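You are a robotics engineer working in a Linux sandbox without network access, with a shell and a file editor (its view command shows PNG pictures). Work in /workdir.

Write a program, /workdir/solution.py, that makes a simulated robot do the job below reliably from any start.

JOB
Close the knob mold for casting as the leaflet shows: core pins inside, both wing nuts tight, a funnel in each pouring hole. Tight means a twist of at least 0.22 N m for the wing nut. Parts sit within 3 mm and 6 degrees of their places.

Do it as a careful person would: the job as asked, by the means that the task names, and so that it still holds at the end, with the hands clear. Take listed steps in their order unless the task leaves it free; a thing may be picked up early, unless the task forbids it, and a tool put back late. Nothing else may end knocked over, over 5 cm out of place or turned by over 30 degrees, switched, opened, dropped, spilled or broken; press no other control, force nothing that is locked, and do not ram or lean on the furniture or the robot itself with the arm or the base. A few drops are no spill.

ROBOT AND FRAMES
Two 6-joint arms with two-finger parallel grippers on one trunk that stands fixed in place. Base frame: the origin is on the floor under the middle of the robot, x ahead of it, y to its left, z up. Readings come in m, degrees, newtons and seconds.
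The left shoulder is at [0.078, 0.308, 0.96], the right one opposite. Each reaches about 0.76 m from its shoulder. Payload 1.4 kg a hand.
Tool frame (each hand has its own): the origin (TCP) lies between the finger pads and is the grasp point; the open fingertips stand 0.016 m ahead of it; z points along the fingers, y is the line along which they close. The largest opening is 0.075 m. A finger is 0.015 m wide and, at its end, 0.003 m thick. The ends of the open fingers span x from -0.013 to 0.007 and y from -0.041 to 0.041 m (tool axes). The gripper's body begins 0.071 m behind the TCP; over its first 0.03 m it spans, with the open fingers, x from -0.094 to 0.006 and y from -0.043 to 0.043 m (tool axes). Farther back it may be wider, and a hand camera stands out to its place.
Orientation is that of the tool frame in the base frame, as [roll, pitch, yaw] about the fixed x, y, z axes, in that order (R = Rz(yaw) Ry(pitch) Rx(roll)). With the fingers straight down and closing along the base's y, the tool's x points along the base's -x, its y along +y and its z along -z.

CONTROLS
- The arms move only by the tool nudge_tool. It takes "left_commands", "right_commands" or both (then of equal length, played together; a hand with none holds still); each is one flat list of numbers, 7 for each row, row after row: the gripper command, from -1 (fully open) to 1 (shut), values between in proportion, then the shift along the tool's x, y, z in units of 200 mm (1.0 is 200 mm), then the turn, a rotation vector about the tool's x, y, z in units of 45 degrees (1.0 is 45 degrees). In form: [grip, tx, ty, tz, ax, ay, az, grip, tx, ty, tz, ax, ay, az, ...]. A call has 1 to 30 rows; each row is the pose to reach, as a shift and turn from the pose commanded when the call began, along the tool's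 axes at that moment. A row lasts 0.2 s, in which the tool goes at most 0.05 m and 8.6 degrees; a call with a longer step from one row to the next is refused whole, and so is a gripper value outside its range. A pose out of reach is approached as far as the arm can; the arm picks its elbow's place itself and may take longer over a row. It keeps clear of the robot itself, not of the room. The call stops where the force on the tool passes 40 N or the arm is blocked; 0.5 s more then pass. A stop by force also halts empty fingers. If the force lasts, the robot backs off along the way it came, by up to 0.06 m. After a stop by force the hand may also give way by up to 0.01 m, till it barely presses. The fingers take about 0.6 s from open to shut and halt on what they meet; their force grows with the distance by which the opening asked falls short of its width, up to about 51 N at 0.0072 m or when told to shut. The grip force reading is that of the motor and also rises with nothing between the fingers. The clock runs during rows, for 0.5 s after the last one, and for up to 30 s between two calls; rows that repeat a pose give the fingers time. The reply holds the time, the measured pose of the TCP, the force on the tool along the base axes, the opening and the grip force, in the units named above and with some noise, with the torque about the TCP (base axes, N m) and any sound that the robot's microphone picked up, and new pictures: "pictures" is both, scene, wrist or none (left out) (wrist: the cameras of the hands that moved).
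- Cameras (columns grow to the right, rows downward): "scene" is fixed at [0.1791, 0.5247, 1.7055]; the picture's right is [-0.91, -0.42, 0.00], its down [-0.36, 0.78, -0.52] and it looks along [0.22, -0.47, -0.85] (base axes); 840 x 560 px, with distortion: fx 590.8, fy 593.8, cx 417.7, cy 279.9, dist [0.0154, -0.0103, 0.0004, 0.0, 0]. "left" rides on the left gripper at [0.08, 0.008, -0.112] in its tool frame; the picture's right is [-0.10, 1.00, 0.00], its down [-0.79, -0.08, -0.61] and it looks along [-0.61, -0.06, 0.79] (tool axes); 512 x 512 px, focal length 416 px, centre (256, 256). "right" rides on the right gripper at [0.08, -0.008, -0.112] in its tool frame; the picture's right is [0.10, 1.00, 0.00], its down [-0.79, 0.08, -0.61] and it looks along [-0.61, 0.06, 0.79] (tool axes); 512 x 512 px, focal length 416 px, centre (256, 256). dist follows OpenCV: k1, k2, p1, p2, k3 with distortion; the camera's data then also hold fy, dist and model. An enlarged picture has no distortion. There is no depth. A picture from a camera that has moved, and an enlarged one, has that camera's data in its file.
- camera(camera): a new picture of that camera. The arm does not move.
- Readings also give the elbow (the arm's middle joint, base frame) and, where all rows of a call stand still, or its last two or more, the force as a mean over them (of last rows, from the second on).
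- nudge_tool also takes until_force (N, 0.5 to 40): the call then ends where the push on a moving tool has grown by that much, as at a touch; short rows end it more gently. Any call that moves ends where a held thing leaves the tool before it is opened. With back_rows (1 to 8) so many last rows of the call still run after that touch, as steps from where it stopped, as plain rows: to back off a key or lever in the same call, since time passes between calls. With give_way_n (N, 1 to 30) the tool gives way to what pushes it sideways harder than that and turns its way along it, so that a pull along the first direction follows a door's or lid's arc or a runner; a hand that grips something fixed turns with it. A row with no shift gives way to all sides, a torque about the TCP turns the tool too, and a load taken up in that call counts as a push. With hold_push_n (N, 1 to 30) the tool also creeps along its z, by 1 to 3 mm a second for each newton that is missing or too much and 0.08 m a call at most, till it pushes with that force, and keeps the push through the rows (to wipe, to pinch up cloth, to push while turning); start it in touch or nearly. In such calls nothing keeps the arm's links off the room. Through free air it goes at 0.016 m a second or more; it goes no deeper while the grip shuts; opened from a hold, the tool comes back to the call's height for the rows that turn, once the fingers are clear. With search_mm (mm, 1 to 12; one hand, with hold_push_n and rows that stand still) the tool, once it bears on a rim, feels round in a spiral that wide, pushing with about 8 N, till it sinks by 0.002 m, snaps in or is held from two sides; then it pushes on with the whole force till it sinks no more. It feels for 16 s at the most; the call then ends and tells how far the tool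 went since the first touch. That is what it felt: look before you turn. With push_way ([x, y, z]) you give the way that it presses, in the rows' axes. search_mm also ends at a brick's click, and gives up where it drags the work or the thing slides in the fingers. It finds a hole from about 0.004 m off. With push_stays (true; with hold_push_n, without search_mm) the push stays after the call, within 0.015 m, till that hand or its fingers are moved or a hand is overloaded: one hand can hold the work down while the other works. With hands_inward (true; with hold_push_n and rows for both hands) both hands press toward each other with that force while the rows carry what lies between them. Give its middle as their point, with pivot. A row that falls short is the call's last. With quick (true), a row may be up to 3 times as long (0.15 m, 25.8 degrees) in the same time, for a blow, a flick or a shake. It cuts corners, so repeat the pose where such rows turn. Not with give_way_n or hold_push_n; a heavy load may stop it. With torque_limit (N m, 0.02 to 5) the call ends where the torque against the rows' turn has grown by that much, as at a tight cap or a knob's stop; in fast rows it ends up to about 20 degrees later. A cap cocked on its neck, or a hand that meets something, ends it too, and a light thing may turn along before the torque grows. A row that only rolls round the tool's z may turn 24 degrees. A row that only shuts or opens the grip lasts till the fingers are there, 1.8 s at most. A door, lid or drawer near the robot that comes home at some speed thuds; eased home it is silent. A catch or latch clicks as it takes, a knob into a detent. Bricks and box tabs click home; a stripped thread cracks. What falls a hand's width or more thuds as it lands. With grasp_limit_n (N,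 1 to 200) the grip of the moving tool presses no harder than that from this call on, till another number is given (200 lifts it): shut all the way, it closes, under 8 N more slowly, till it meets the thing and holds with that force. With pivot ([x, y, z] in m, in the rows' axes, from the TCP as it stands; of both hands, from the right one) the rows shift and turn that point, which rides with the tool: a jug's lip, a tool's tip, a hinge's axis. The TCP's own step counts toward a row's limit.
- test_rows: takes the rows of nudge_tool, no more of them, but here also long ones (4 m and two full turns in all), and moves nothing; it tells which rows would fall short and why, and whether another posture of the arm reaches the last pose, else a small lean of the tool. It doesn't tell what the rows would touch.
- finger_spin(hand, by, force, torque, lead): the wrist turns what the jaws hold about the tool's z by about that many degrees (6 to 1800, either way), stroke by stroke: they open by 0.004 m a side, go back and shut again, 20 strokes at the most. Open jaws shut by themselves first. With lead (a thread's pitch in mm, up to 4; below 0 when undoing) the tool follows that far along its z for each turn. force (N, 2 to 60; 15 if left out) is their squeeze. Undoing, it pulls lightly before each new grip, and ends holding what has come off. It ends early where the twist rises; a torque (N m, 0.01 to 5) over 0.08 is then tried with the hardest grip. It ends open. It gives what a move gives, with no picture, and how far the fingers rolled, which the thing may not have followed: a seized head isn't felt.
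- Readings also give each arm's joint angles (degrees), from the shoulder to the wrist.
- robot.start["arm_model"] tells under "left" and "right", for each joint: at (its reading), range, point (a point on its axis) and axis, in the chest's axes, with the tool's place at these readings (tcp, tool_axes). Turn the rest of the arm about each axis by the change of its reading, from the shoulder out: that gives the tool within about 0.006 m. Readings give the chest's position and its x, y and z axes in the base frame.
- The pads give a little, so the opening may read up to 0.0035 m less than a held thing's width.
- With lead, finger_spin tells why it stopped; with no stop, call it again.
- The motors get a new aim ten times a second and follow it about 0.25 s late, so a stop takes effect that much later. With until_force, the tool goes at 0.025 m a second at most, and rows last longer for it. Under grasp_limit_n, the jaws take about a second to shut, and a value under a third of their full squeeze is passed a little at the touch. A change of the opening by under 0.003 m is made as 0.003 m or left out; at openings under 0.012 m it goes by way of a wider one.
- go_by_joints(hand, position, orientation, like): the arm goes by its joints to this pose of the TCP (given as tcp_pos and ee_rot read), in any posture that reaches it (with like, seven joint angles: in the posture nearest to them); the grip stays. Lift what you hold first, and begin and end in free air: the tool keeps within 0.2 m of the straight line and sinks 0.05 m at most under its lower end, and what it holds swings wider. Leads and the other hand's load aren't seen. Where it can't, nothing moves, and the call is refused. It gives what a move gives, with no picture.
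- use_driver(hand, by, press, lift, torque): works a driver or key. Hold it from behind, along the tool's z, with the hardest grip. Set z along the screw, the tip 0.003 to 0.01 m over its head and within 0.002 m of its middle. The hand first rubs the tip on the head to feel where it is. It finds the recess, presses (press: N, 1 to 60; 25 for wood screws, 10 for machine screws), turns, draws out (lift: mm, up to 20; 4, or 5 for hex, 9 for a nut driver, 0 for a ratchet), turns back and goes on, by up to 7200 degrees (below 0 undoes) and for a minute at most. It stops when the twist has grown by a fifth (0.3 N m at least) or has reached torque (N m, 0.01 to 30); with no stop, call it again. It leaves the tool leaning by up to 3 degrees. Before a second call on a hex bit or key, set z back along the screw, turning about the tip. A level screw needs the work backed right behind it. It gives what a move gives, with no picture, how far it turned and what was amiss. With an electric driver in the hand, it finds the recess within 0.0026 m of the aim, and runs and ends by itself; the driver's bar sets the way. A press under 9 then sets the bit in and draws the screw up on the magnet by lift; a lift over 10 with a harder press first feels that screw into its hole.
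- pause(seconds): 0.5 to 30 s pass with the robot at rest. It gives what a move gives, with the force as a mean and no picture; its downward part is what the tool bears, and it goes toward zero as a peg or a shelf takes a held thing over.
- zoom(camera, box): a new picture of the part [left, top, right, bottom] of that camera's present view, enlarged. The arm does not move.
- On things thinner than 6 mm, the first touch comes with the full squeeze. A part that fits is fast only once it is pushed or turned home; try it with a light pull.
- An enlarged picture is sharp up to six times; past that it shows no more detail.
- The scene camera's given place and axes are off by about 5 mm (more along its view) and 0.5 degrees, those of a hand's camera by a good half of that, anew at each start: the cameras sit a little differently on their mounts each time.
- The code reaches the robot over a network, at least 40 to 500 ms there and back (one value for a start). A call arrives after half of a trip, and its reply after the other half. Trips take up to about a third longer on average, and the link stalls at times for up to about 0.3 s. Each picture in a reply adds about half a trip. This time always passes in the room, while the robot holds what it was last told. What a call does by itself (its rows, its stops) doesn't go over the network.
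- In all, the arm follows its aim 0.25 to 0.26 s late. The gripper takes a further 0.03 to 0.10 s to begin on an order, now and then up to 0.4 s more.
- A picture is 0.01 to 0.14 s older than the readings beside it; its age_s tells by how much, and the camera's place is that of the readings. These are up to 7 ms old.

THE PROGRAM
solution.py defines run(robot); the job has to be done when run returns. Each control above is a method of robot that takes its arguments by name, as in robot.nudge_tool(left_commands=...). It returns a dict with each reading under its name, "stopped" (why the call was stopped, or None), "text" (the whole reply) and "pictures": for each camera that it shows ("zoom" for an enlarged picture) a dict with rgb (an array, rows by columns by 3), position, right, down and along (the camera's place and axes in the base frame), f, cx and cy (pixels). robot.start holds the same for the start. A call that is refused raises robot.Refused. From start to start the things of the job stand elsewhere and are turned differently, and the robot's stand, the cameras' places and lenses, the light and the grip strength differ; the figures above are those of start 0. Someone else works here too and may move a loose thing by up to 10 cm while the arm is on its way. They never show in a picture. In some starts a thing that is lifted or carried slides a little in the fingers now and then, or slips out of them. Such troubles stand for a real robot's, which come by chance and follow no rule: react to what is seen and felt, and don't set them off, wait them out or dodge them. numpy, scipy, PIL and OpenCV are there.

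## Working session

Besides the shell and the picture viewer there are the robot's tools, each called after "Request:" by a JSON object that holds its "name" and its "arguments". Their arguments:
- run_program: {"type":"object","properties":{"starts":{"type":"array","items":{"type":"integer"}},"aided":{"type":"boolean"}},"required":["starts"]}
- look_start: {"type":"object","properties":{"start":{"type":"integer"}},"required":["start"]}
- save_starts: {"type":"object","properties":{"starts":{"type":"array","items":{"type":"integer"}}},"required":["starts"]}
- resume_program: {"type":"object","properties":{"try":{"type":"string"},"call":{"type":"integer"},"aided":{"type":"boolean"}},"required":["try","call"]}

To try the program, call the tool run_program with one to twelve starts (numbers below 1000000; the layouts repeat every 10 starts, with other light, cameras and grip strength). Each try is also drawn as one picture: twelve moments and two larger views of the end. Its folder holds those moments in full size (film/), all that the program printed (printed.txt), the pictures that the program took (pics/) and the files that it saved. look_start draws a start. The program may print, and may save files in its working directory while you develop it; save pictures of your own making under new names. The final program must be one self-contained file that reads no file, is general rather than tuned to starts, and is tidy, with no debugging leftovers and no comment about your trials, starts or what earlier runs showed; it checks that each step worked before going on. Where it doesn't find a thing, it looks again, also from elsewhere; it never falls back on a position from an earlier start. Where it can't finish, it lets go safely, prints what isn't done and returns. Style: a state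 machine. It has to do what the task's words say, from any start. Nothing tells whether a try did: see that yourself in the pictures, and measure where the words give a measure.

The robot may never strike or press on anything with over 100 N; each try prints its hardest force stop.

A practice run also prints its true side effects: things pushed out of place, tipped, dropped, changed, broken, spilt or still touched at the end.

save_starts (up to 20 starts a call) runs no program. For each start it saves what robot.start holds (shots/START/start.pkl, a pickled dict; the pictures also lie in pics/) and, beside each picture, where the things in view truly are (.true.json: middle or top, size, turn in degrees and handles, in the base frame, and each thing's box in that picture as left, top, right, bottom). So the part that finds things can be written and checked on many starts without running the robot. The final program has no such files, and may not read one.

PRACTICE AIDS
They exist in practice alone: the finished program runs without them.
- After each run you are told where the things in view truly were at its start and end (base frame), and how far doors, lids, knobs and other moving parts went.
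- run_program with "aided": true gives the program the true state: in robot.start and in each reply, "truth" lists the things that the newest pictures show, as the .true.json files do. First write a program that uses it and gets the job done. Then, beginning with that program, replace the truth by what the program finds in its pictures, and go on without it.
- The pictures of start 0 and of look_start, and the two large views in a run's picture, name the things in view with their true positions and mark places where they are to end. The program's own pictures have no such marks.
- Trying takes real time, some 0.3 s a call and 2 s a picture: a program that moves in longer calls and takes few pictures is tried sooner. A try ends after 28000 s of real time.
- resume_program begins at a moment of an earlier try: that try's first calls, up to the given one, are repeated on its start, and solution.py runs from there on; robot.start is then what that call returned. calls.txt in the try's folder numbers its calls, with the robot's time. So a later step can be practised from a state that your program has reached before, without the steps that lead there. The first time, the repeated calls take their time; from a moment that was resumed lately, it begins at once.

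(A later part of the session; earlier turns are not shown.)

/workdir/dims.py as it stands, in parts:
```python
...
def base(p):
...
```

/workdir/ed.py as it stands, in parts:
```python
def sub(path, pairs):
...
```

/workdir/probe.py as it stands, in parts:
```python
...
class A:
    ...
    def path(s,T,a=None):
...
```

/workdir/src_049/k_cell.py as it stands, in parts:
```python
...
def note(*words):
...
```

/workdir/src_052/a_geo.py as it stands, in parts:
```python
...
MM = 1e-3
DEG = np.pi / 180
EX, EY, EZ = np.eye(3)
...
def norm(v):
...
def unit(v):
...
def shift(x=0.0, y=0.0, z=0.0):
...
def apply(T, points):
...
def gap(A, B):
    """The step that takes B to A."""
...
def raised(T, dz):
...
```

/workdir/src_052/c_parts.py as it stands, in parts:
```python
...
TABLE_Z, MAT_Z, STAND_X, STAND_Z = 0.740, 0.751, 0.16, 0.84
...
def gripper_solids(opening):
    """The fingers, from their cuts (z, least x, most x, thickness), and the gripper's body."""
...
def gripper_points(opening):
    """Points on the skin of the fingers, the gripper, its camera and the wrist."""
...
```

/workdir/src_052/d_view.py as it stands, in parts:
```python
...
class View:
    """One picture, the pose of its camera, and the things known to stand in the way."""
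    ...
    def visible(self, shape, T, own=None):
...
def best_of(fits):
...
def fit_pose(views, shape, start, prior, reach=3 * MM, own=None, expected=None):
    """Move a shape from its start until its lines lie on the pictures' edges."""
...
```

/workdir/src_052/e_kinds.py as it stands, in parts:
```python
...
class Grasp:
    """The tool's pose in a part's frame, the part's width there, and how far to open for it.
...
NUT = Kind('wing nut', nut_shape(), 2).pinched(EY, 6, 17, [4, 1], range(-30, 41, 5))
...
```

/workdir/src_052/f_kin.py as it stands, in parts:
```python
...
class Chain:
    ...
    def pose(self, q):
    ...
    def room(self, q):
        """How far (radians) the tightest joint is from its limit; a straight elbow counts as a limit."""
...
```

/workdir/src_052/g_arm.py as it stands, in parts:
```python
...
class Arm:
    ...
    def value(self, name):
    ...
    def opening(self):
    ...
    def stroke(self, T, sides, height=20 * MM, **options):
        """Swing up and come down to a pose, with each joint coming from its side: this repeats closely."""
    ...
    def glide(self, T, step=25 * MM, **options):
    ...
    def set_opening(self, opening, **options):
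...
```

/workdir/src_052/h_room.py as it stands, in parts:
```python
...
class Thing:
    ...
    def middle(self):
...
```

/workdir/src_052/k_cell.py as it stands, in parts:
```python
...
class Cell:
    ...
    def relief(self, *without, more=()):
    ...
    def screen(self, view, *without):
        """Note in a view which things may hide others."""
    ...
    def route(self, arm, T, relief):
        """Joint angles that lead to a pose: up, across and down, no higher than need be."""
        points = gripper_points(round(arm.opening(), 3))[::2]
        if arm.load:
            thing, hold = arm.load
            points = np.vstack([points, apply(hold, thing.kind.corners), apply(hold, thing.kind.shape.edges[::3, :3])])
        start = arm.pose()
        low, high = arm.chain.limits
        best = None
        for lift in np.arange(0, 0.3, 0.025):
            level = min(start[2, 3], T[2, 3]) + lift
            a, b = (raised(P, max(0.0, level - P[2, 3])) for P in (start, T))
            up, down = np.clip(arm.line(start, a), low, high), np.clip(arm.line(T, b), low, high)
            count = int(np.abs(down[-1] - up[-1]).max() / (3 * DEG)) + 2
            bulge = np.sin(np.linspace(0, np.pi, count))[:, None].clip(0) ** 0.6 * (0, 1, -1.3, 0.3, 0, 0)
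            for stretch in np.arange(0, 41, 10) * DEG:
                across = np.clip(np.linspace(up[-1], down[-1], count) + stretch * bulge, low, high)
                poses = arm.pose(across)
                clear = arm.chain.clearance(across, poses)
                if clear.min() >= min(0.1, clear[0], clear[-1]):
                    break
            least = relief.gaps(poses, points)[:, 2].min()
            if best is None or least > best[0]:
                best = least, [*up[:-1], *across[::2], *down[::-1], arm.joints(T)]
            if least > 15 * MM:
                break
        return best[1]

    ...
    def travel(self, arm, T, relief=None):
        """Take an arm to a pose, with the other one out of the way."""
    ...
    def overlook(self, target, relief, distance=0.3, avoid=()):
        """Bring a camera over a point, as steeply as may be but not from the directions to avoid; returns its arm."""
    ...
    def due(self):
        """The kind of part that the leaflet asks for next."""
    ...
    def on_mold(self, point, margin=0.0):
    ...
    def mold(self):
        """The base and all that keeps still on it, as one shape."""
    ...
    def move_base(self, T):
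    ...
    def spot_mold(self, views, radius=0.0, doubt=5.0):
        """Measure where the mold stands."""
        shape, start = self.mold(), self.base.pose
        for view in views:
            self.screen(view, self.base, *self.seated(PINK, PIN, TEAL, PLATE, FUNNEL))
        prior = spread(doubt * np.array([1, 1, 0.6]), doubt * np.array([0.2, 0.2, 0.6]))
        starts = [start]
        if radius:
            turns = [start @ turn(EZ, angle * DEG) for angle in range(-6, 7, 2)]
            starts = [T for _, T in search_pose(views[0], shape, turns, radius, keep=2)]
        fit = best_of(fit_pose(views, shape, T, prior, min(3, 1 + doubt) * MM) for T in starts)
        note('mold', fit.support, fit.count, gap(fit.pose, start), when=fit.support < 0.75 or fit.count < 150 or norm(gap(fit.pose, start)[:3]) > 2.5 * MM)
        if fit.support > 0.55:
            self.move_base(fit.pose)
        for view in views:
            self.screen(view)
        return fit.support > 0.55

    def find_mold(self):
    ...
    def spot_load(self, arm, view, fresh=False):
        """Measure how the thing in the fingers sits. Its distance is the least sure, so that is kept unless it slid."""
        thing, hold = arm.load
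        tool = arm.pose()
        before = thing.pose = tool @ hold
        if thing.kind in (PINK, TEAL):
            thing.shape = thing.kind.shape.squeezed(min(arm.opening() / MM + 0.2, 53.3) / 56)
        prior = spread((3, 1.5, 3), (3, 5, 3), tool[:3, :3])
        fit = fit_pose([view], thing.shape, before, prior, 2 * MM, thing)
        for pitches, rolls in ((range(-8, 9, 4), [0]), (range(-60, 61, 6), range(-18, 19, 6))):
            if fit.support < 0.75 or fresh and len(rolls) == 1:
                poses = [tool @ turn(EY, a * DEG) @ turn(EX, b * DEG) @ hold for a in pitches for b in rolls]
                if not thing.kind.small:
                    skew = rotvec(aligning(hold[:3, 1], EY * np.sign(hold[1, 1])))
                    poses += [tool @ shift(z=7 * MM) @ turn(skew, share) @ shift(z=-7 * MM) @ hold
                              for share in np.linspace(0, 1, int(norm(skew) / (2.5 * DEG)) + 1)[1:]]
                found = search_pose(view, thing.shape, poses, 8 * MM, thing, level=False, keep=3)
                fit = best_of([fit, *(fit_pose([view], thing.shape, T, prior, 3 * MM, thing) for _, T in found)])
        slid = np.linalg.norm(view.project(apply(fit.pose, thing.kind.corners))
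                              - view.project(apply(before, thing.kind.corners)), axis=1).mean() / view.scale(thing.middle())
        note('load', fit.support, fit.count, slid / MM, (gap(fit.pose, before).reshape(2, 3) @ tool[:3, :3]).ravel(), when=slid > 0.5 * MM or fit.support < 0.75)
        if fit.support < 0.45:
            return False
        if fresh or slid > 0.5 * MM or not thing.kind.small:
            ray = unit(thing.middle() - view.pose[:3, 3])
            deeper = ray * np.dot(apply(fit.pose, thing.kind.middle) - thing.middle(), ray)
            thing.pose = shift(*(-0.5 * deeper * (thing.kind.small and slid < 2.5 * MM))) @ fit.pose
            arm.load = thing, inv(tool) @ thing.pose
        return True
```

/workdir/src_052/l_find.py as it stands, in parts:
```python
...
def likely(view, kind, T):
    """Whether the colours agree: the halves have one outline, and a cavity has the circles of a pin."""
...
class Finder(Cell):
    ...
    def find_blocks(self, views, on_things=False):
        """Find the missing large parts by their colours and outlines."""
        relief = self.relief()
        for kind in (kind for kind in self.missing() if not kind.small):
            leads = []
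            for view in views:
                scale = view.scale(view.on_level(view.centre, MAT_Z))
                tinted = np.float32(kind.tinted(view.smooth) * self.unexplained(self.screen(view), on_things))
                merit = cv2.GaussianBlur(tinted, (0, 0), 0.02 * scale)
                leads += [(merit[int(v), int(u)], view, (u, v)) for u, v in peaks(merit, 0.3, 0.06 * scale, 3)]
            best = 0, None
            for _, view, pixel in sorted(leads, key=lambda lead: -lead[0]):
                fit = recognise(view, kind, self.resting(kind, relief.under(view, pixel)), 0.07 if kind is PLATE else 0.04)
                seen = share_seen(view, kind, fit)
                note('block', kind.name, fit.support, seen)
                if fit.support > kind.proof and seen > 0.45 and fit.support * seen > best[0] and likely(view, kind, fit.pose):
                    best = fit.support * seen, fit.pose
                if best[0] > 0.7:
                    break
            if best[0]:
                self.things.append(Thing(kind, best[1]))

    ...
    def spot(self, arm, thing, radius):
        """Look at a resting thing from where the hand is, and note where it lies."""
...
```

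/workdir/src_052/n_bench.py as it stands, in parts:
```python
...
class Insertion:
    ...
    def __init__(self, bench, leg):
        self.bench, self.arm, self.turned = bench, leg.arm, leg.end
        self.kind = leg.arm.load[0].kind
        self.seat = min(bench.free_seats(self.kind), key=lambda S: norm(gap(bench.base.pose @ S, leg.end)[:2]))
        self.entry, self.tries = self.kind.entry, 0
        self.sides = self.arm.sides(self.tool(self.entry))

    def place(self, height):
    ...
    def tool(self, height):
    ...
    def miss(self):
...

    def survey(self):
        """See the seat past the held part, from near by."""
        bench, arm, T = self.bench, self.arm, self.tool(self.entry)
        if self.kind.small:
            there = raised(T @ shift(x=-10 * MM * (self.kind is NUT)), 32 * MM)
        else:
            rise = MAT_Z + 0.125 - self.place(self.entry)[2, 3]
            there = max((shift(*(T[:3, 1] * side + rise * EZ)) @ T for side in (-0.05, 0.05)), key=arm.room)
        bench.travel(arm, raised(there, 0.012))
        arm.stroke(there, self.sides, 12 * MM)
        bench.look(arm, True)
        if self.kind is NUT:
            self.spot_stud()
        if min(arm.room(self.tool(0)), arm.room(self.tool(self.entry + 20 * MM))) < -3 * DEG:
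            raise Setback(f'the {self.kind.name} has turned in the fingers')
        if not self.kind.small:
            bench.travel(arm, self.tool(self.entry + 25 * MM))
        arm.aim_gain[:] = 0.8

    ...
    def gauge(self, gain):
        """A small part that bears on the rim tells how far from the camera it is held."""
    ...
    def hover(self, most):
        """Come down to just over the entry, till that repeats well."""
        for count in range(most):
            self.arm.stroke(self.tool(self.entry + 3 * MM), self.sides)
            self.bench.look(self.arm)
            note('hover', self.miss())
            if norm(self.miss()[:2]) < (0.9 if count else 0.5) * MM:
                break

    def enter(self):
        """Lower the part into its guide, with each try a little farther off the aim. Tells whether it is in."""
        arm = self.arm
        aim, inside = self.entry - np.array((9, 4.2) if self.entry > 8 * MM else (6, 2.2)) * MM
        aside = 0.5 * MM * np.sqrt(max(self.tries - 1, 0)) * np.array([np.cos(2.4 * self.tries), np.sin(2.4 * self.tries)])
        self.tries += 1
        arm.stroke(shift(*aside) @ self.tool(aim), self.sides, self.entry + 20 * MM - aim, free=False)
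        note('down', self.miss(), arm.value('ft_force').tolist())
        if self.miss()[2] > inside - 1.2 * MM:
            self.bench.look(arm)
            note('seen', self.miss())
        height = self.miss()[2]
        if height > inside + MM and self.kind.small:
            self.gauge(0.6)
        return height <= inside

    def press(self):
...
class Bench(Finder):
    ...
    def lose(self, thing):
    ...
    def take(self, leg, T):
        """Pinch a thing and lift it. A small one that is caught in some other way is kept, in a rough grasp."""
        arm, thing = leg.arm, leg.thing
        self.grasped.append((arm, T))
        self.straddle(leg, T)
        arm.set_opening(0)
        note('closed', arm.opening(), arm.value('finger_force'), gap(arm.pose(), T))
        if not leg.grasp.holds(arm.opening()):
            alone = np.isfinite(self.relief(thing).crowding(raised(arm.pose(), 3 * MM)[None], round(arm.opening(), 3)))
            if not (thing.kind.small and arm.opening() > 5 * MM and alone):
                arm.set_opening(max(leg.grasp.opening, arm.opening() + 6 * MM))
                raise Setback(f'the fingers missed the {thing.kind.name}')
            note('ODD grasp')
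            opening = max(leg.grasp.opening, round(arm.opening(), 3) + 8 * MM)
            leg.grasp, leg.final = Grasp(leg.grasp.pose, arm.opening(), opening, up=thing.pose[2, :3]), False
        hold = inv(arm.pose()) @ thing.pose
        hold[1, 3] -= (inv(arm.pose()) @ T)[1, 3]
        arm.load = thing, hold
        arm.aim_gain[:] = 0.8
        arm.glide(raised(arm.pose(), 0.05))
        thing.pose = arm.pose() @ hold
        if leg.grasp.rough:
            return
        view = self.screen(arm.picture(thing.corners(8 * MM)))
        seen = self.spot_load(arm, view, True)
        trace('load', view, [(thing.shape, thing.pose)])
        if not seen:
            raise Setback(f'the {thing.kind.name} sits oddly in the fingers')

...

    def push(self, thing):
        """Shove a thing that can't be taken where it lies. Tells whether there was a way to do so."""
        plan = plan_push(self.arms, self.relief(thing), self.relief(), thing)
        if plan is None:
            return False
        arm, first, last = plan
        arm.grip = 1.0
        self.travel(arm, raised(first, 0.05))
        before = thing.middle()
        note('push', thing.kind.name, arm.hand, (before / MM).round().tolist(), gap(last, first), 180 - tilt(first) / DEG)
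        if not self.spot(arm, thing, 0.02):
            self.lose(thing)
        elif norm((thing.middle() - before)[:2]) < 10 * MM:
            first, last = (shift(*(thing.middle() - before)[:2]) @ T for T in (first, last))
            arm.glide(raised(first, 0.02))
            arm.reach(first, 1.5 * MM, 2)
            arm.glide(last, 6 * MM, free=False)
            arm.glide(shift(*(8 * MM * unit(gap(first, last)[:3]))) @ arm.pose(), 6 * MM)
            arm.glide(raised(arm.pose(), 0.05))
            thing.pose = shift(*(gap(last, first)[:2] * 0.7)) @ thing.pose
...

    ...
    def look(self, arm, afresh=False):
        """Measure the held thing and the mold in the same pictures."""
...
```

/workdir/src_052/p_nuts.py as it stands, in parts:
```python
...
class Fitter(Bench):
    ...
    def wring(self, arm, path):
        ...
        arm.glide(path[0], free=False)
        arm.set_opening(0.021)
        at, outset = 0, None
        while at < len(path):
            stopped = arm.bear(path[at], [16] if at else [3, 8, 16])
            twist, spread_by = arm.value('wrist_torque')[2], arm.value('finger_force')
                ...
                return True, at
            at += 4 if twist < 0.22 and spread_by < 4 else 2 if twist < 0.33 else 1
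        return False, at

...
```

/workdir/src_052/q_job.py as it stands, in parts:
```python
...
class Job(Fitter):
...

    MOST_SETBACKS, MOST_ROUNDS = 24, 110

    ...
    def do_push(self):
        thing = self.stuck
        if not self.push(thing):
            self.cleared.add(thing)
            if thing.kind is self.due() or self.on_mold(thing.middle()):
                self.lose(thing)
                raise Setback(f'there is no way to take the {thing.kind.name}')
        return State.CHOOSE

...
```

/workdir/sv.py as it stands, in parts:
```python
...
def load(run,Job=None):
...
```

View /workdir/v/a.png

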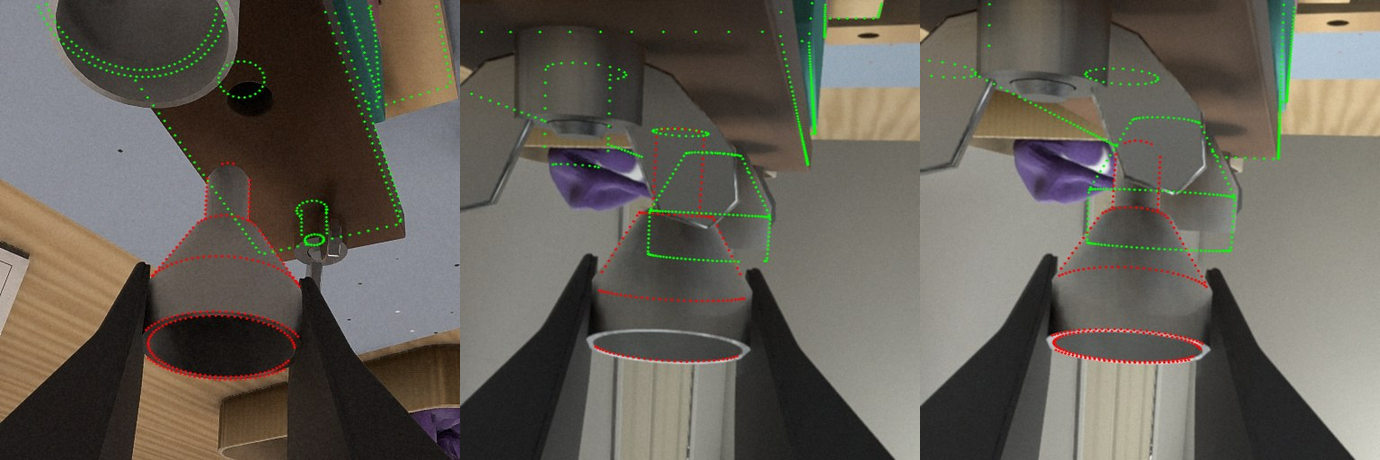

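```bash
cd /workdir && python3 - <<'E'
from ed import *
sub('src/k_cell.py',[
("""            if least > 15 * MM:
                break
        return best[1]""","""            if least > (30 if arm.load and not arm.load[0].kind.small else 18) * MM:
                break
        return best[1]"""),
("""        if fit.support > 0.55:
            self.move_base(fit.pose)
        for view in views:
            self.screen(view)
        return fit.support > 0.55
""","""        seen = fit.support > np.interp(norm(gap(fit.pose, start)[:3]), (0.01, 0.03), (0.55, 0.72))
        if seen:
            self.move_base(fit.pose)
        for view in views:
            self.screen(view)
        return seen
"""),
("""                fit = best_of([fit, *(fit_pose([view], thing.shape, T, prior, 3 * MM, thing) for _, T in found)])
""","""                other = best_of(fit_pose([view], thing.shape, T, prior, 3 * MM, thing) for _, T in found)
                if fresh and len(rolls) == 1 or other.support > fit.support + 0.07:
                    fit = best_of([fit, other])
"""),
])
sub('src/l_find.py',[
("""                if fit.support > kind.proof and seen > 0.45 and fit.support * seen > best[0] and likely(view, kind, fit.pose):
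                    best = fit.support * seen, fit.pose
                if best[0] > 0.7:""","""                merit, bottom = fit.support ** 3 * seen, apply(fit.pose, kind.corners)[:, 2].min()
                if fit.support > kind.proof and seen > 0.45 and bottom > TABLE_Z - 12 * MM and merit > best[0] \\
                        and likely(view, kind, fit.pose):
                    best = merit, fit.pose
                if best[0] > 0.62:"""),
])
sub('src/p_nuts.py',[
("""        arm.set_opening(0.021)
        at, outset = 0, None
""","""        if arm.pose()[2, 3] > path[0, 2, 3] + 12 * MM:      # a finger has ridden up on a wing
            note('RIDDEN')
            return False, 0
        arm.set_opening(0.021)
        at, outset = 0, None
"""),
("[16] if at else [3, 8, 16]","[18] if at else [3, 9, 18]"),
("            at += 4 if twist < 0.22 and spread_by < 4 else 2 if twist < 0.33 else 1","            at += 3 if twist < 0.22 and spread_by < 4 and at > 18 else 2 if twist < 0.33 else 1"),
])
sub('src/n_bench.py',[
("""        self.entry, self.tries = self.kind.entry, 0
""","""        self.entry, self.spare, self.tries = self.kind.entry, 3 * MM, 0
"""),
("""    def survey(self):
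        \"\"\"See the seat past the held part, from near by.\"\"\"
        bench, arm, T = self.bench, self.arm, self.tool(self.entry)
        if self.kind.small:
            there = raised(T @ shift(x=-10 * MM * (self.kind is NUT)), 32 * MM)
        else:
            rise = MAT_Z + 0.125 - self.place(self.entry)[2, 3]
            there = max((shift(*(T[:3, 1] * side + rise * EZ)) @ T for side in (-0.05, 0.05)), key=arm.room)
        bench.travel(arm, raised(there, 0.012))
        arm.stroke(there, self.sides, 12 * MM)
        bench.look(arm, True)
        if self.kind is NUT:
""","""    def viewpoints(self):
        \"\"\"Two poses of the tool from which the seat is to be seen past the held part, the better one first.\"\"\"
        bench, arm, T = self.bench, self.arm, self.tool(self.entry)
        if self.kind.small:
            return [raised(T @ shift(x=-10 * MM * (self.kind is NUT)), rise) for rise in (0.032, 0.047)]
        (thing, hold), rise = arm.load, MAT_Z + 0.125 - self.place(self.entry)[2, 3]

        def cost(P):
            view = View(bench.robot.start['pictures'][arm.hand], P @ arm.mount)
            view.screens = [(arm, gripper_solids(arm.opening()), P, MM), (thing, thing.shape, P @ hold, 3 * MM)]
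            seen = len(view.visible(bench.mold(), bench.base.pose)[0])
            return max(1 - seen / 130, 0) + max(1 - arm.room(P) / (8 * DEG), 0) + 6 * norm((P - T)[:2, 3])

        return sorted((shift(*(unit(T[:3, 1] * (1, 1, 0)) * side + rise * EZ)) @ T for side in (-0.05, 0.05, -0.075, 0.075, -0.1, 0.1)),
                      key=cost)[:2]

    def look_from(self, T):
        self.bench.travel(self.arm, raised(T, 0.012))
        self.arm.stroke(T, self.sides, 12 * MM)
        self.bench.look(self.arm, True)

    def survey(self):
        bench, arm = self.bench, self.arm
        first, second = self.viewpoints()
        try:
            self.look_from(first)
        except Setback:
            note('SECOND viewpoint')
            self.look_from(second)
        if self.kind is NUT:
"""),
("self.arm.stroke(self.tool(self.entry + 3 * MM), self.sides)","self.arm.stroke(self.tool(self.entry + self.spare), self.sides)"),
("""        \"\"\"Lower the part into its guide, with each try a little farther off the aim. Tells whether it is in.\"\"\"
""","""        \"\"\"Lower the part into its guide, with each try a little farther off the aim. Where it comes to bear beside
        the guide, it is slid toward it. Tells whether it is in.\"\"\"
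"""),
("""        if self.miss()[2] > inside - 1.2 * MM:
            self.bench.look(arm)
            note('seen', self.miss())
        height = self.miss()[2]
        if height > inside + MM and self.kind.small:
            self.gauge(0.6)
        return height <= inside
""","""        for slides in range(3):
            if self.miss()[2] > inside - 1.2 * MM:
                self.bench.look(arm)
                note('seen', self.miss())
            *off, height = self.miss()[:3]
            if height <= inside or slides == 2 or norm(off - aside) < 0.7 * MM:
                break
            beyond = aside - unit(off - aside) * MM
            arm.glide(shift(*beyond) @ self.tool(aim), 2 * MM, free=False)
            note('slid', self.miss(), arm.value('ft_force').tolist())
        if height > inside + MM and self.kind.small:
            self.gauge(0.6)
        elif height > inside:
            self.spare = np.clip(height - self.entry + 2.5 * MM, self.spare, 7 * MM)
        return height <= inside
"""),
("""            leg.grasp, leg.final = Grasp(leg.grasp.pose, arm.opening(), opening, up=thing.pose[2, :3]), False
""","""            leg.grasp, leg.final = Grasp(leg.grasp.pose, arm.opening(), opening, up=thing.pose[2, :3]), False
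            tips = apply(arm.pose(), gripper_points(opening))[:, 2].min()
            thing.pose = raised(thing.pose, min(tips - 4 * MM - apply(thing.pose, thing.kind.corners)[:, 2].min(), 0))
"""),
("""    def push(self, thing):
""","""    def reconsider(self, thing):
        \"\"\"Look at a thing from near by. Tells whether it lies otherwise than was thought.\"\"\"
        before, arm = apply(thing.pose, thing.kind.corners), self.overlook(thing.middle(), self.relief(), 0.26)
        if arm and not self.spot(arm, thing, 0.02):
            self.lose(thing)
            return True
        return np.abs(apply(thing.pose, thing.kind.corners) - before).max() > 4 * MM

    def push(self, thing):
"""),
])
sub('src/q_job.py',[
("""        if not self.push(thing):
            self.cleared.add(thing)
            if thing.kind is self.due() or self.on_mold(thing.middle()):
                self.lose(thing)
""","""        if not self.push(thing):
            self.cleared.add(thing)
            if (thing.kind is self.due() or self.on_mold(thing.middle())) and not self.reconsider(thing):
                self.lose(thing)
"""),
("MOST_SETBACKS, MOST_ROUNDS = 24, 110","MOST_SETBACKS, MOST_ROUNDS = 32, 130"),
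])
E
grep -n "def unit" -A5 src/a_geo.py; grep -n "def gripper_points" -B2 -A22 src/*.py; cat replay.py
```

```text
24:def unit(v):
25-    v = np.asarray(v, float)
26-    return v / np.maximum(np.linalg.norm(v, axis=-1, keepdims=True), 1e-12)
27-
28-
29-def rot(vector):
src/c_parts.py-113-
src/c_parts.py-114-@lru_cache(maxsize=64)
src/c_parts.py:115:def gripper_points(opening):
src/c_parts.py-116-    """Points on the skin of the fingers, the gripper, its camera and the wrist."""
src/c_parts.py-117-    half = opening / MM / 2
src/c_parts.py-118-    points = []
src/c_parts.py-119-    depths, least, most, thick = np.array(FINGER_CUTS[::-1], float).T
src/c_parts.py-120-    for z in (15, 10, 4, -3, -10, -18, -26, -34, -42, -50, -58, -66):
src/c_parts.py-121-        a, b, t = (np.interp(z, depths, column) for column in (least, most, thick))
src/c_parts.py-122-        points += [(x, side * (half + y), z) for x in np.linspace(a, b, int((b - a) / 8) + 2)
src/c_parts.py-123-                   for y in (0, t) for side in (-1, 1)]
src/c_parts.py-124-    for xs, ys, zs in (((-94, 8), (-50, 50), (-66, -102)), ((-78, -10), (-34, 34), (-102, -215)),
src/c_parts.py-125-                       ((8, 66), (-12, 12), (-106, -145)), ((66, 98), (-22, 22), (-98, -132))):
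src/c_parts.py-126-        grid = np.stack(np.meshgrid(*(np.linspace(a, b, int(abs(b - a) / 11) + 2) for a, b in (xs, ys, zs))), -1)
src/c_parts.py-127-        skin = np.ones(grid.shape[:3], bool)
src/c_parts.py-128-        skin[1:-1, 1:-1, 1:] = False
src/c_parts.py-129-        points += list(grid[skin])
src/c_parts.py-130-    return np.array(points) * MM
"""python3 replay.py runs/NNN_startS [lastcall]: run the present solution.py on the recorded replies; output in /workdir/rp/..."""
import sys,os,pickle,shutil,cv2,runpy
def tape(run):
    with open(f'{run}/tape.pkl','rb') as f:
        while True:
            try: name,k,r=pickle.load(f)
            except EOFError: return
            for p in r['pictures'].values(): p['rgb']=cv2.imdecode(p['rgb'],-1)
            yield name,k,r
class End(BaseException): pass
class Robot:
    class Refused(Exception): pass
    def __init__(s,run,last): s.t=tape(run); s.start=next(s.t)[2]; s.n=0; s.last=last
    def __getattr__(s,name):
        def call(**k):
            s.n+=1; e=next(s.t,None)
            if e is None or s.n>s.last: raise End('end')
            if e[0]!=name and {e[0],name}!={'zoom','camera'}: raise End(f'diverged at {s.n}: {e[0]} vs {name}')
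            r=e[2]
            if e[0]!=name: p=list(r['pictures'].values())[0]; r['pictures']={'zoom':p,k['camera']:p}
            return r
        return call
if __name__=='__main__':
    run=os.path.abspath(sys.argv[1]); out='/workdir/rp/'+os.path.basename(run)
    shutil.rmtree(out,ignore_errors=True); os.makedirs(out); os.chdir(out)
    g=runpy.run_path('/workdir/solution.py'); g['_T']['replay']=True
    try: g['run'](Robot(run,int(sys.argv[2]) if len(sys.argv)>2 else 1e9))
    except End as e: print(e)
```

```bash
cd /workdir; ls; wc -l src/*
```

```text
an1.py
an2.py
an3.py
an4.py
cmdtrail.py
dbg.pkl
dev.py
devkit.py
dims.py
ed.py
exkeep.pkl
exset.pkl
final.py
fitdims.py
head.txt
lay.py
lay2.py
layouts.pkl
lg.sh
lgs.sh
m1.py
m10.py
m11.py
m2.py
m3.py
m4.py
m4lib.py
m5.py
m6.py
m6lib.py
m7.py
m8.py
m9.py
m9lib.py
main.py
mk.sh
mkset.py
mlib.py
mont.py
off.py
pic.py
pics
plot.py
pnp.pkl
pnp.py
probe.py
replay.py
rp
runs
shots
sol_044.py
solution.py
src
src_044
src_046
src_047
src_049
src_050
src_052
start0
sv.py
t.py
texam.pkl
texam.py
texam2.py
tfind.py
tfind2.py
tp.py
tplan.py
tplan2.py
tr.py
trail.pkl
trb.py
v
x_sing.py
   104 src/a_geo.py
   150 src/b_shape.py
   130 src/c_parts.py
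   214 src/d_view.py
   167 src/e_kinds.py
    94 src/f_kin.py
   214 src/g_arm.py
   104 src/h_room.py
   144 src/i_plan.py
   289 src/k_cell.py
   231 src/l_find.py
   414 src/n_bench.py
   167 src/p_nuts.py
   229 src/q_job.py
  2651 total
```

```bash
cd /workdir; diff -ru src_052 src | head -500
```

```text
diff -ru src_052/k_cell.py src/k_cell.py
--- src_052/k_cell.py	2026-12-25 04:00:43.198201600 +0000
+++ src/k_cell.py	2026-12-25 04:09:11.452510687 +0000
@@ -54,7 +54,7 @@
             least = relief.gaps(poses, points)[:, 2].min()
             if best is None or least > best[0]:
                 best = least, [*up[:-1], *across[::2], *down[::-1], arm.joints(T)]
-            if least > 15 * MM:
+            if least > (30 if arm.load and not arm.load[0].kind.small else 18) * MM:
                 break
         return best[1]
 
@@ -227,11 +227,12 @@
             starts = [T for _, T in search_pose(views[0], shape, turns, radius, keep=2)]
         fit = best_of(fit_pose(views, shape, T, prior, min(3, 1 + doubt) * MM) for T in starts)
         note('mold', fit.support, fit.count, gap(fit.pose, start), when=fit.support < 0.75 or fit.count < 150 or norm(gap(fit.pose, start)[:3]) > 2.5 * MM)
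-        if fit.support > 0.55:
+        seen = fit.support > np.interp(norm(gap(fit.pose, start)[:3]), (0.01, 0.03), (0.55, 0.72))
+        if seen:
             self.move_base(fit.pose)
         for view in views:
             self.screen(view)
-        return fit.support > 0.55
+        return seen
 
     def find_mold(self):
         """Look for the mold from above, where it stood and round about; a new place takes a second look.
@@ -272,7 +273,9 @@
                     poses += [tool @ shift(z=7 * MM) @ turn(skew, share) @ shift(z=-7 * MM) @ hold
                               for share in np.linspace(0, 1, int(norm(skew) / (2.5 * DEG)) + 1)[1:]]
                 found = search_pose(view, thing.shape, poses, 8 * MM, thing, level=False, keep=3)
-                fit = best_of([fit, *(fit_pose([view], thing.shape, T, prior, 3 * MM, thing) for _, T in found)])
+                other = best_of(fit_pose([view], thing.shape, T, prior, 3 * MM, thing) for _, T in found)
+                if fresh and len(rolls) == 1 or other.support > fit.support + 0.07:
+                    fit = best_of([fit, other])
         slid = np.linalg.norm(view.project(apply(fit.pose, thing.kind.corners))
                               - view.project(apply(before, thing.kind.corners)), axis=1).mean() / view.scale(thing.middle())
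         note('load', fit.support, fit.count, slid / MM, (gap(fit.pose, before).reshape(2, 3) @ tool[:3, :3]).ravel(), when=slid > 0.5 * MM or fit.support < 0.75)
diff -ru src_052/l_find.py src/l_find.py
--- src_052/l_find.py	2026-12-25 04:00:43.198286325 +0000
+++ src/l_find.py	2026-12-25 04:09:11.452997958 +0000
@@ -123,9 +123,11 @@
                 fit = recognise(view, kind, self.resting(kind, relief.under(view, pixel)), 0.07 if kind is PLATE else 0.04)
                 seen = share_seen(view, kind, fit)
                 note('block', kind.name, fit.support, seen)
-                if fit.support > kind.proof and seen > 0.45 and fit.support * seen > best[0] and likely(view, kind, fit.pose):
-                    best = fit.support * seen, fit.pose
-                if best[0] > 0.7:
+                merit, bottom = fit.support ** 3 * seen, apply(fit.pose, kind.corners)[:, 2].min()
+                if fit.support > kind.proof and seen > 0.45 and bottom > TABLE_Z - 12 * MM and merit > best[0] \
+                        and likely(view, kind, fit.pose):
+                    best = merit, fit.pose
+                if best[0] > 0.62:
                     break
             if best[0]:
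                 self.things.append(Thing(kind, best[1]))
diff -ru src_052/n_bench.py src/n_bench.py
--- src_052/n_bench.py	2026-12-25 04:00:43.197794949 +0000
+++ src/n_bench.py	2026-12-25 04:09:11.454170754 +0000
@@ -18,7 +18,7 @@
         self.bench, self.arm, self.turned = bench, leg.arm, leg.end
         self.kind = leg.arm.load[0].kind
         self.seat = min(bench.free_seats(self.kind), key=lambda S: norm(gap(bench.base.pose @ S, leg.end)[:2]))
-        self.entry, self.tries = self.kind.entry, 0
+        self.entry, self.spare, self.tries = self.kind.entry, 3 * MM, 0
         self.sides = self.arm.sides(self.tool(self.entry))
 
     def place(self, height):
@@ -30,17 +30,35 @@
     def miss(self):
         return gap(self.arm.pose() @ self.arm.load[1], self.place(0))
 
-    def survey(self):
-        """See the seat past the held part, from near by."""
+    def viewpoints(self):
+        """Two poses of the tool from which the seat is to be seen past the held part, the better one first."""
         bench, arm, T = self.bench, self.arm, self.tool(self.entry)
         if self.kind.small:
-            there = raised(T @ shift(x=-10 * MM * (self.kind is NUT)), 32 * MM)
-        else:
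-            rise = MAT_Z + 0.125 - self.place(self.entry)[2, 3]
-            there = max((shift(*(T[:3, 1] * side + rise * EZ)) @ T for side in (-0.05, 0.05)), key=arm.room)
-        bench.travel(arm, raised(there, 0.012))
-        arm.stroke(there, self.sides, 12 * MM)
-        bench.look(arm, True)
+            return [raised(T @ shift(x=-10 * MM * (self.kind is NUT)), rise) for rise in (0.032, 0.047)]
+        (thing, hold), rise = arm.load, MAT_Z + 0.125 - self.place(self.entry)[2, 3]
+
+        def cost(P):
+            view = View(bench.robot.start['pictures'][arm.hand], P @ arm.mount)
+            view.screens = [(arm, gripper_solids(arm.opening()), P, MM), (thing, thing.shape, P @ hold, 3 * MM)]
+            seen = len(view.visible(bench.mold(), bench.base.pose)[0])
+            return max(1 - seen / 130, 0) + max(1 - arm.room(P) / (8 * DEG), 0) + 6 * norm((P - T)[:2, 3])
+
+        return sorted((shift(*(unit(T[:3, 1] * (1, 1, 0)) * side + rise * EZ)) @ T for side in (-0.05, 0.05, -0.075, 0.075, -0.1, 0.1)),
+                      key=cost)[:2]
+
+    def look_from(self, T):
+        self.bench.travel(self.arm, raised(T, 0.012))
+        self.arm.stroke(T, self.sides, 12 * MM)
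+        self.bench.look(self.arm, True)
+
+    def survey(self):
+        bench, arm = self.bench, self.arm
+        first, second = self.viewpoints()
+        try:
+            self.look_from(first)
+        except Setback:
+            note('SECOND viewpoint')
+            self.look_from(second)
         if self.kind is NUT:
             self.spot_stud()
         if min(arm.room(self.tool(0)), arm.room(self.tool(self.entry + 20 * MM))) < -3 * DEG:
@@ -79,26 +97,35 @@
     def hover(self, most):
         """Come down to just over the entry, till that repeats well."""
         for count in range(most):
-            self.arm.stroke(self.tool(self.entry + 3 * MM), self.sides)
+            self.arm.stroke(self.tool(self.entry + self.spare), self.sides)
             self.bench.look(self.arm)
             note('hover', self.miss())
             if norm(self.miss()[:2]) < (0.9 if count else 0.5) * MM:
                 break
 
     def enter(self):
-        """Lower the part into its guide, with each try a little farther off the aim. Tells whether it is in."""
+        """Lower the part into its guide, with each try a little farther off the aim. Where it comes to bear beside
+        the guide, it is slid toward it. Tells whether it is in."""
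         arm = self.arm
         aim, inside = self.entry - np.array((9, 4.2) if self.entry > 8 * MM else (6, 2.2)) * MM
         aside = 0.5 * MM * np.sqrt(max(self.tries - 1, 0)) * np.array([np.cos(2.4 * self.tries), np.sin(2.4 * self.tries)])
         self.tries += 1
         arm.stroke(shift(*aside) @ self.tool(aim), self.sides, self.entry + 20 * MM - aim, free=False)
         note('down', self.miss(), arm.value('ft_force').tolist())
-        if self.miss()[2] > inside - 1.2 * MM:
-            self.bench.look(arm)
-            note('seen', self.miss())
-        height = self.miss()[2]
+        for slides in range(3):
+            if self.miss()[2] > inside - 1.2 * MM:
+                self.bench.look(arm)
+                note('seen', self.miss())
+            *off, height = self.miss()[:3]
+            if height <= inside or slides == 2 or norm(off - aside) < 0.7 * MM:
+                break
+            beyond = aside - unit(off - aside) * MM
+            arm.glide(shift(*beyond) @ self.tool(aim), 2 * MM, free=False)
+            note('slid', self.miss(), arm.value('ft_force').tolist())
         if height > inside + MM and self.kind.small:
             self.gauge(0.6)
+        elif height > inside:
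+            self.spare = np.clip(height - self.entry + 2.5 * MM, self.spare, 7 * MM)
         return height <= inside
 
     def press(self):
@@ -230,6 +257,8 @@
             note('ODD grasp')
             opening = max(leg.grasp.opening, round(arm.opening(), 3) + 8 * MM)
             leg.grasp, leg.final = Grasp(leg.grasp.pose, arm.opening(), opening, up=thing.pose[2, :3]), False
+            tips = apply(arm.pose(), gripper_points(opening))[:, 2].min()
+            thing.pose = raised(thing.pose, min(tips - 4 * MM - apply(thing.pose, thing.kind.corners)[:, 2].min(), 0))
         hold = inv(arm.pose()) @ thing.pose
         hold[1, 3] -= (inv(arm.pose()) @ T)[1, 3]
         arm.load = thing, hold
@@ -279,6 +308,14 @@
         """Set the held thing down where it was taken up."""
         self.put_down(Leg(leg.arm, leg.grasp, leg.start, False, 0), self.grasped[-1][1])
 
+    def reconsider(self, thing):
+        """Look at a thing from near by. Tells whether it lies otherwise than was thought."""
+        before, arm = apply(thing.pose, thing.kind.corners), self.overlook(thing.middle(), self.relief(), 0.26)
+        if arm and not self.spot(arm, thing, 0.02):
+            self.lose(thing)
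+            return True
+        return np.abs(apply(thing.pose, thing.kind.corners) - before).max() > 4 * MM
+
     def push(self, thing):
         """Shove a thing that can't be taken where it lies. Tells whether there was a way to do so."""
         plan = plan_push(self.arms, self.relief(thing), self.relief(), thing)
diff -ru src_052/p_nuts.py src/p_nuts.py
--- src_052/p_nuts.py	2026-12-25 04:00:43.198116049 +0000
+++ src/p_nuts.py	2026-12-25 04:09:11.453466570 +0000
@@ -138,10 +138,13 @@
         """Follow a path in small steps with the fingertips bearing on the plate: that closes the mold and keeps it from
         sliding. Ends where the fingers stray. Tells whether the twist was reached, and how many poses were passed."""
         arm.glide(path[0], free=False)
+        if arm.pose()[2, 3] > path[0, 2, 3] + 12 * MM:      # a finger has ridden up on a wing
+            note('RIDDEN')
+            return False, 0
         arm.set_opening(0.021)
         at, outset = 0, None
         while at < len(path):
-            stopped = arm.bear(path[at], [16] if at else [3, 8, 16])
+            stopped = arm.bear(path[at], [18] if at else [3, 9, 18])
             twist, spread_by = arm.value('wrist_torque')[2], arm.value('finger_force')
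             off = apply(arm.pose(), (0, 0, 0.015)) - apply(path[at], (0, 0, 0.015))
             outset = off if outset is None else outset
@@ -150,7 +153,7 @@
                 break
             if twist > self.TWIST + 0.1 or twist > self.TWIST and spread_by > 9:
                 return True, at
-            at += 4 if twist < 0.22 and spread_by < 4 else 2 if twist < 0.33 else 1
+            at += 3 if twist < 0.22 and spread_by < 4 and at > 18 else 2 if twist < 0.33 else 1
         return False, at
 
     @staticmethod
diff -ru src_052/q_job.py src/q_job.py
--- src_052/q_job.py	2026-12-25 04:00:43.198538120 +0000
+++ src/q_job.py	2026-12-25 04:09:11.454706411 +0000
@@ -22,7 +22,7 @@
 class Job(Fitter):
     """The state machine: each state has a method that does its work and returns the next state."""
 
-    MOST_SETBACKS, MOST_ROUNDS = 24, 110
+    MOST_SETBACKS, MOST_ROUNDS = 32, 130
 
     def __init__(self, robot):
         super().__init__(robot)
@@ -124,7 +124,7 @@
         thing = self.stuck
         if not self.push(thing):
             self.cleared.add(thing)
-            if thing.kind is self.due() or self.on_mold(thing.middle()):
+            if (thing.kind is self.due() or self.on_mold(thing.middle())) and not self.reconsider(thing):
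                 self.lose(thing)
                 raise Setback(f'there is no way to take the {thing.kind.name}')
         return State.CHOOSE
```

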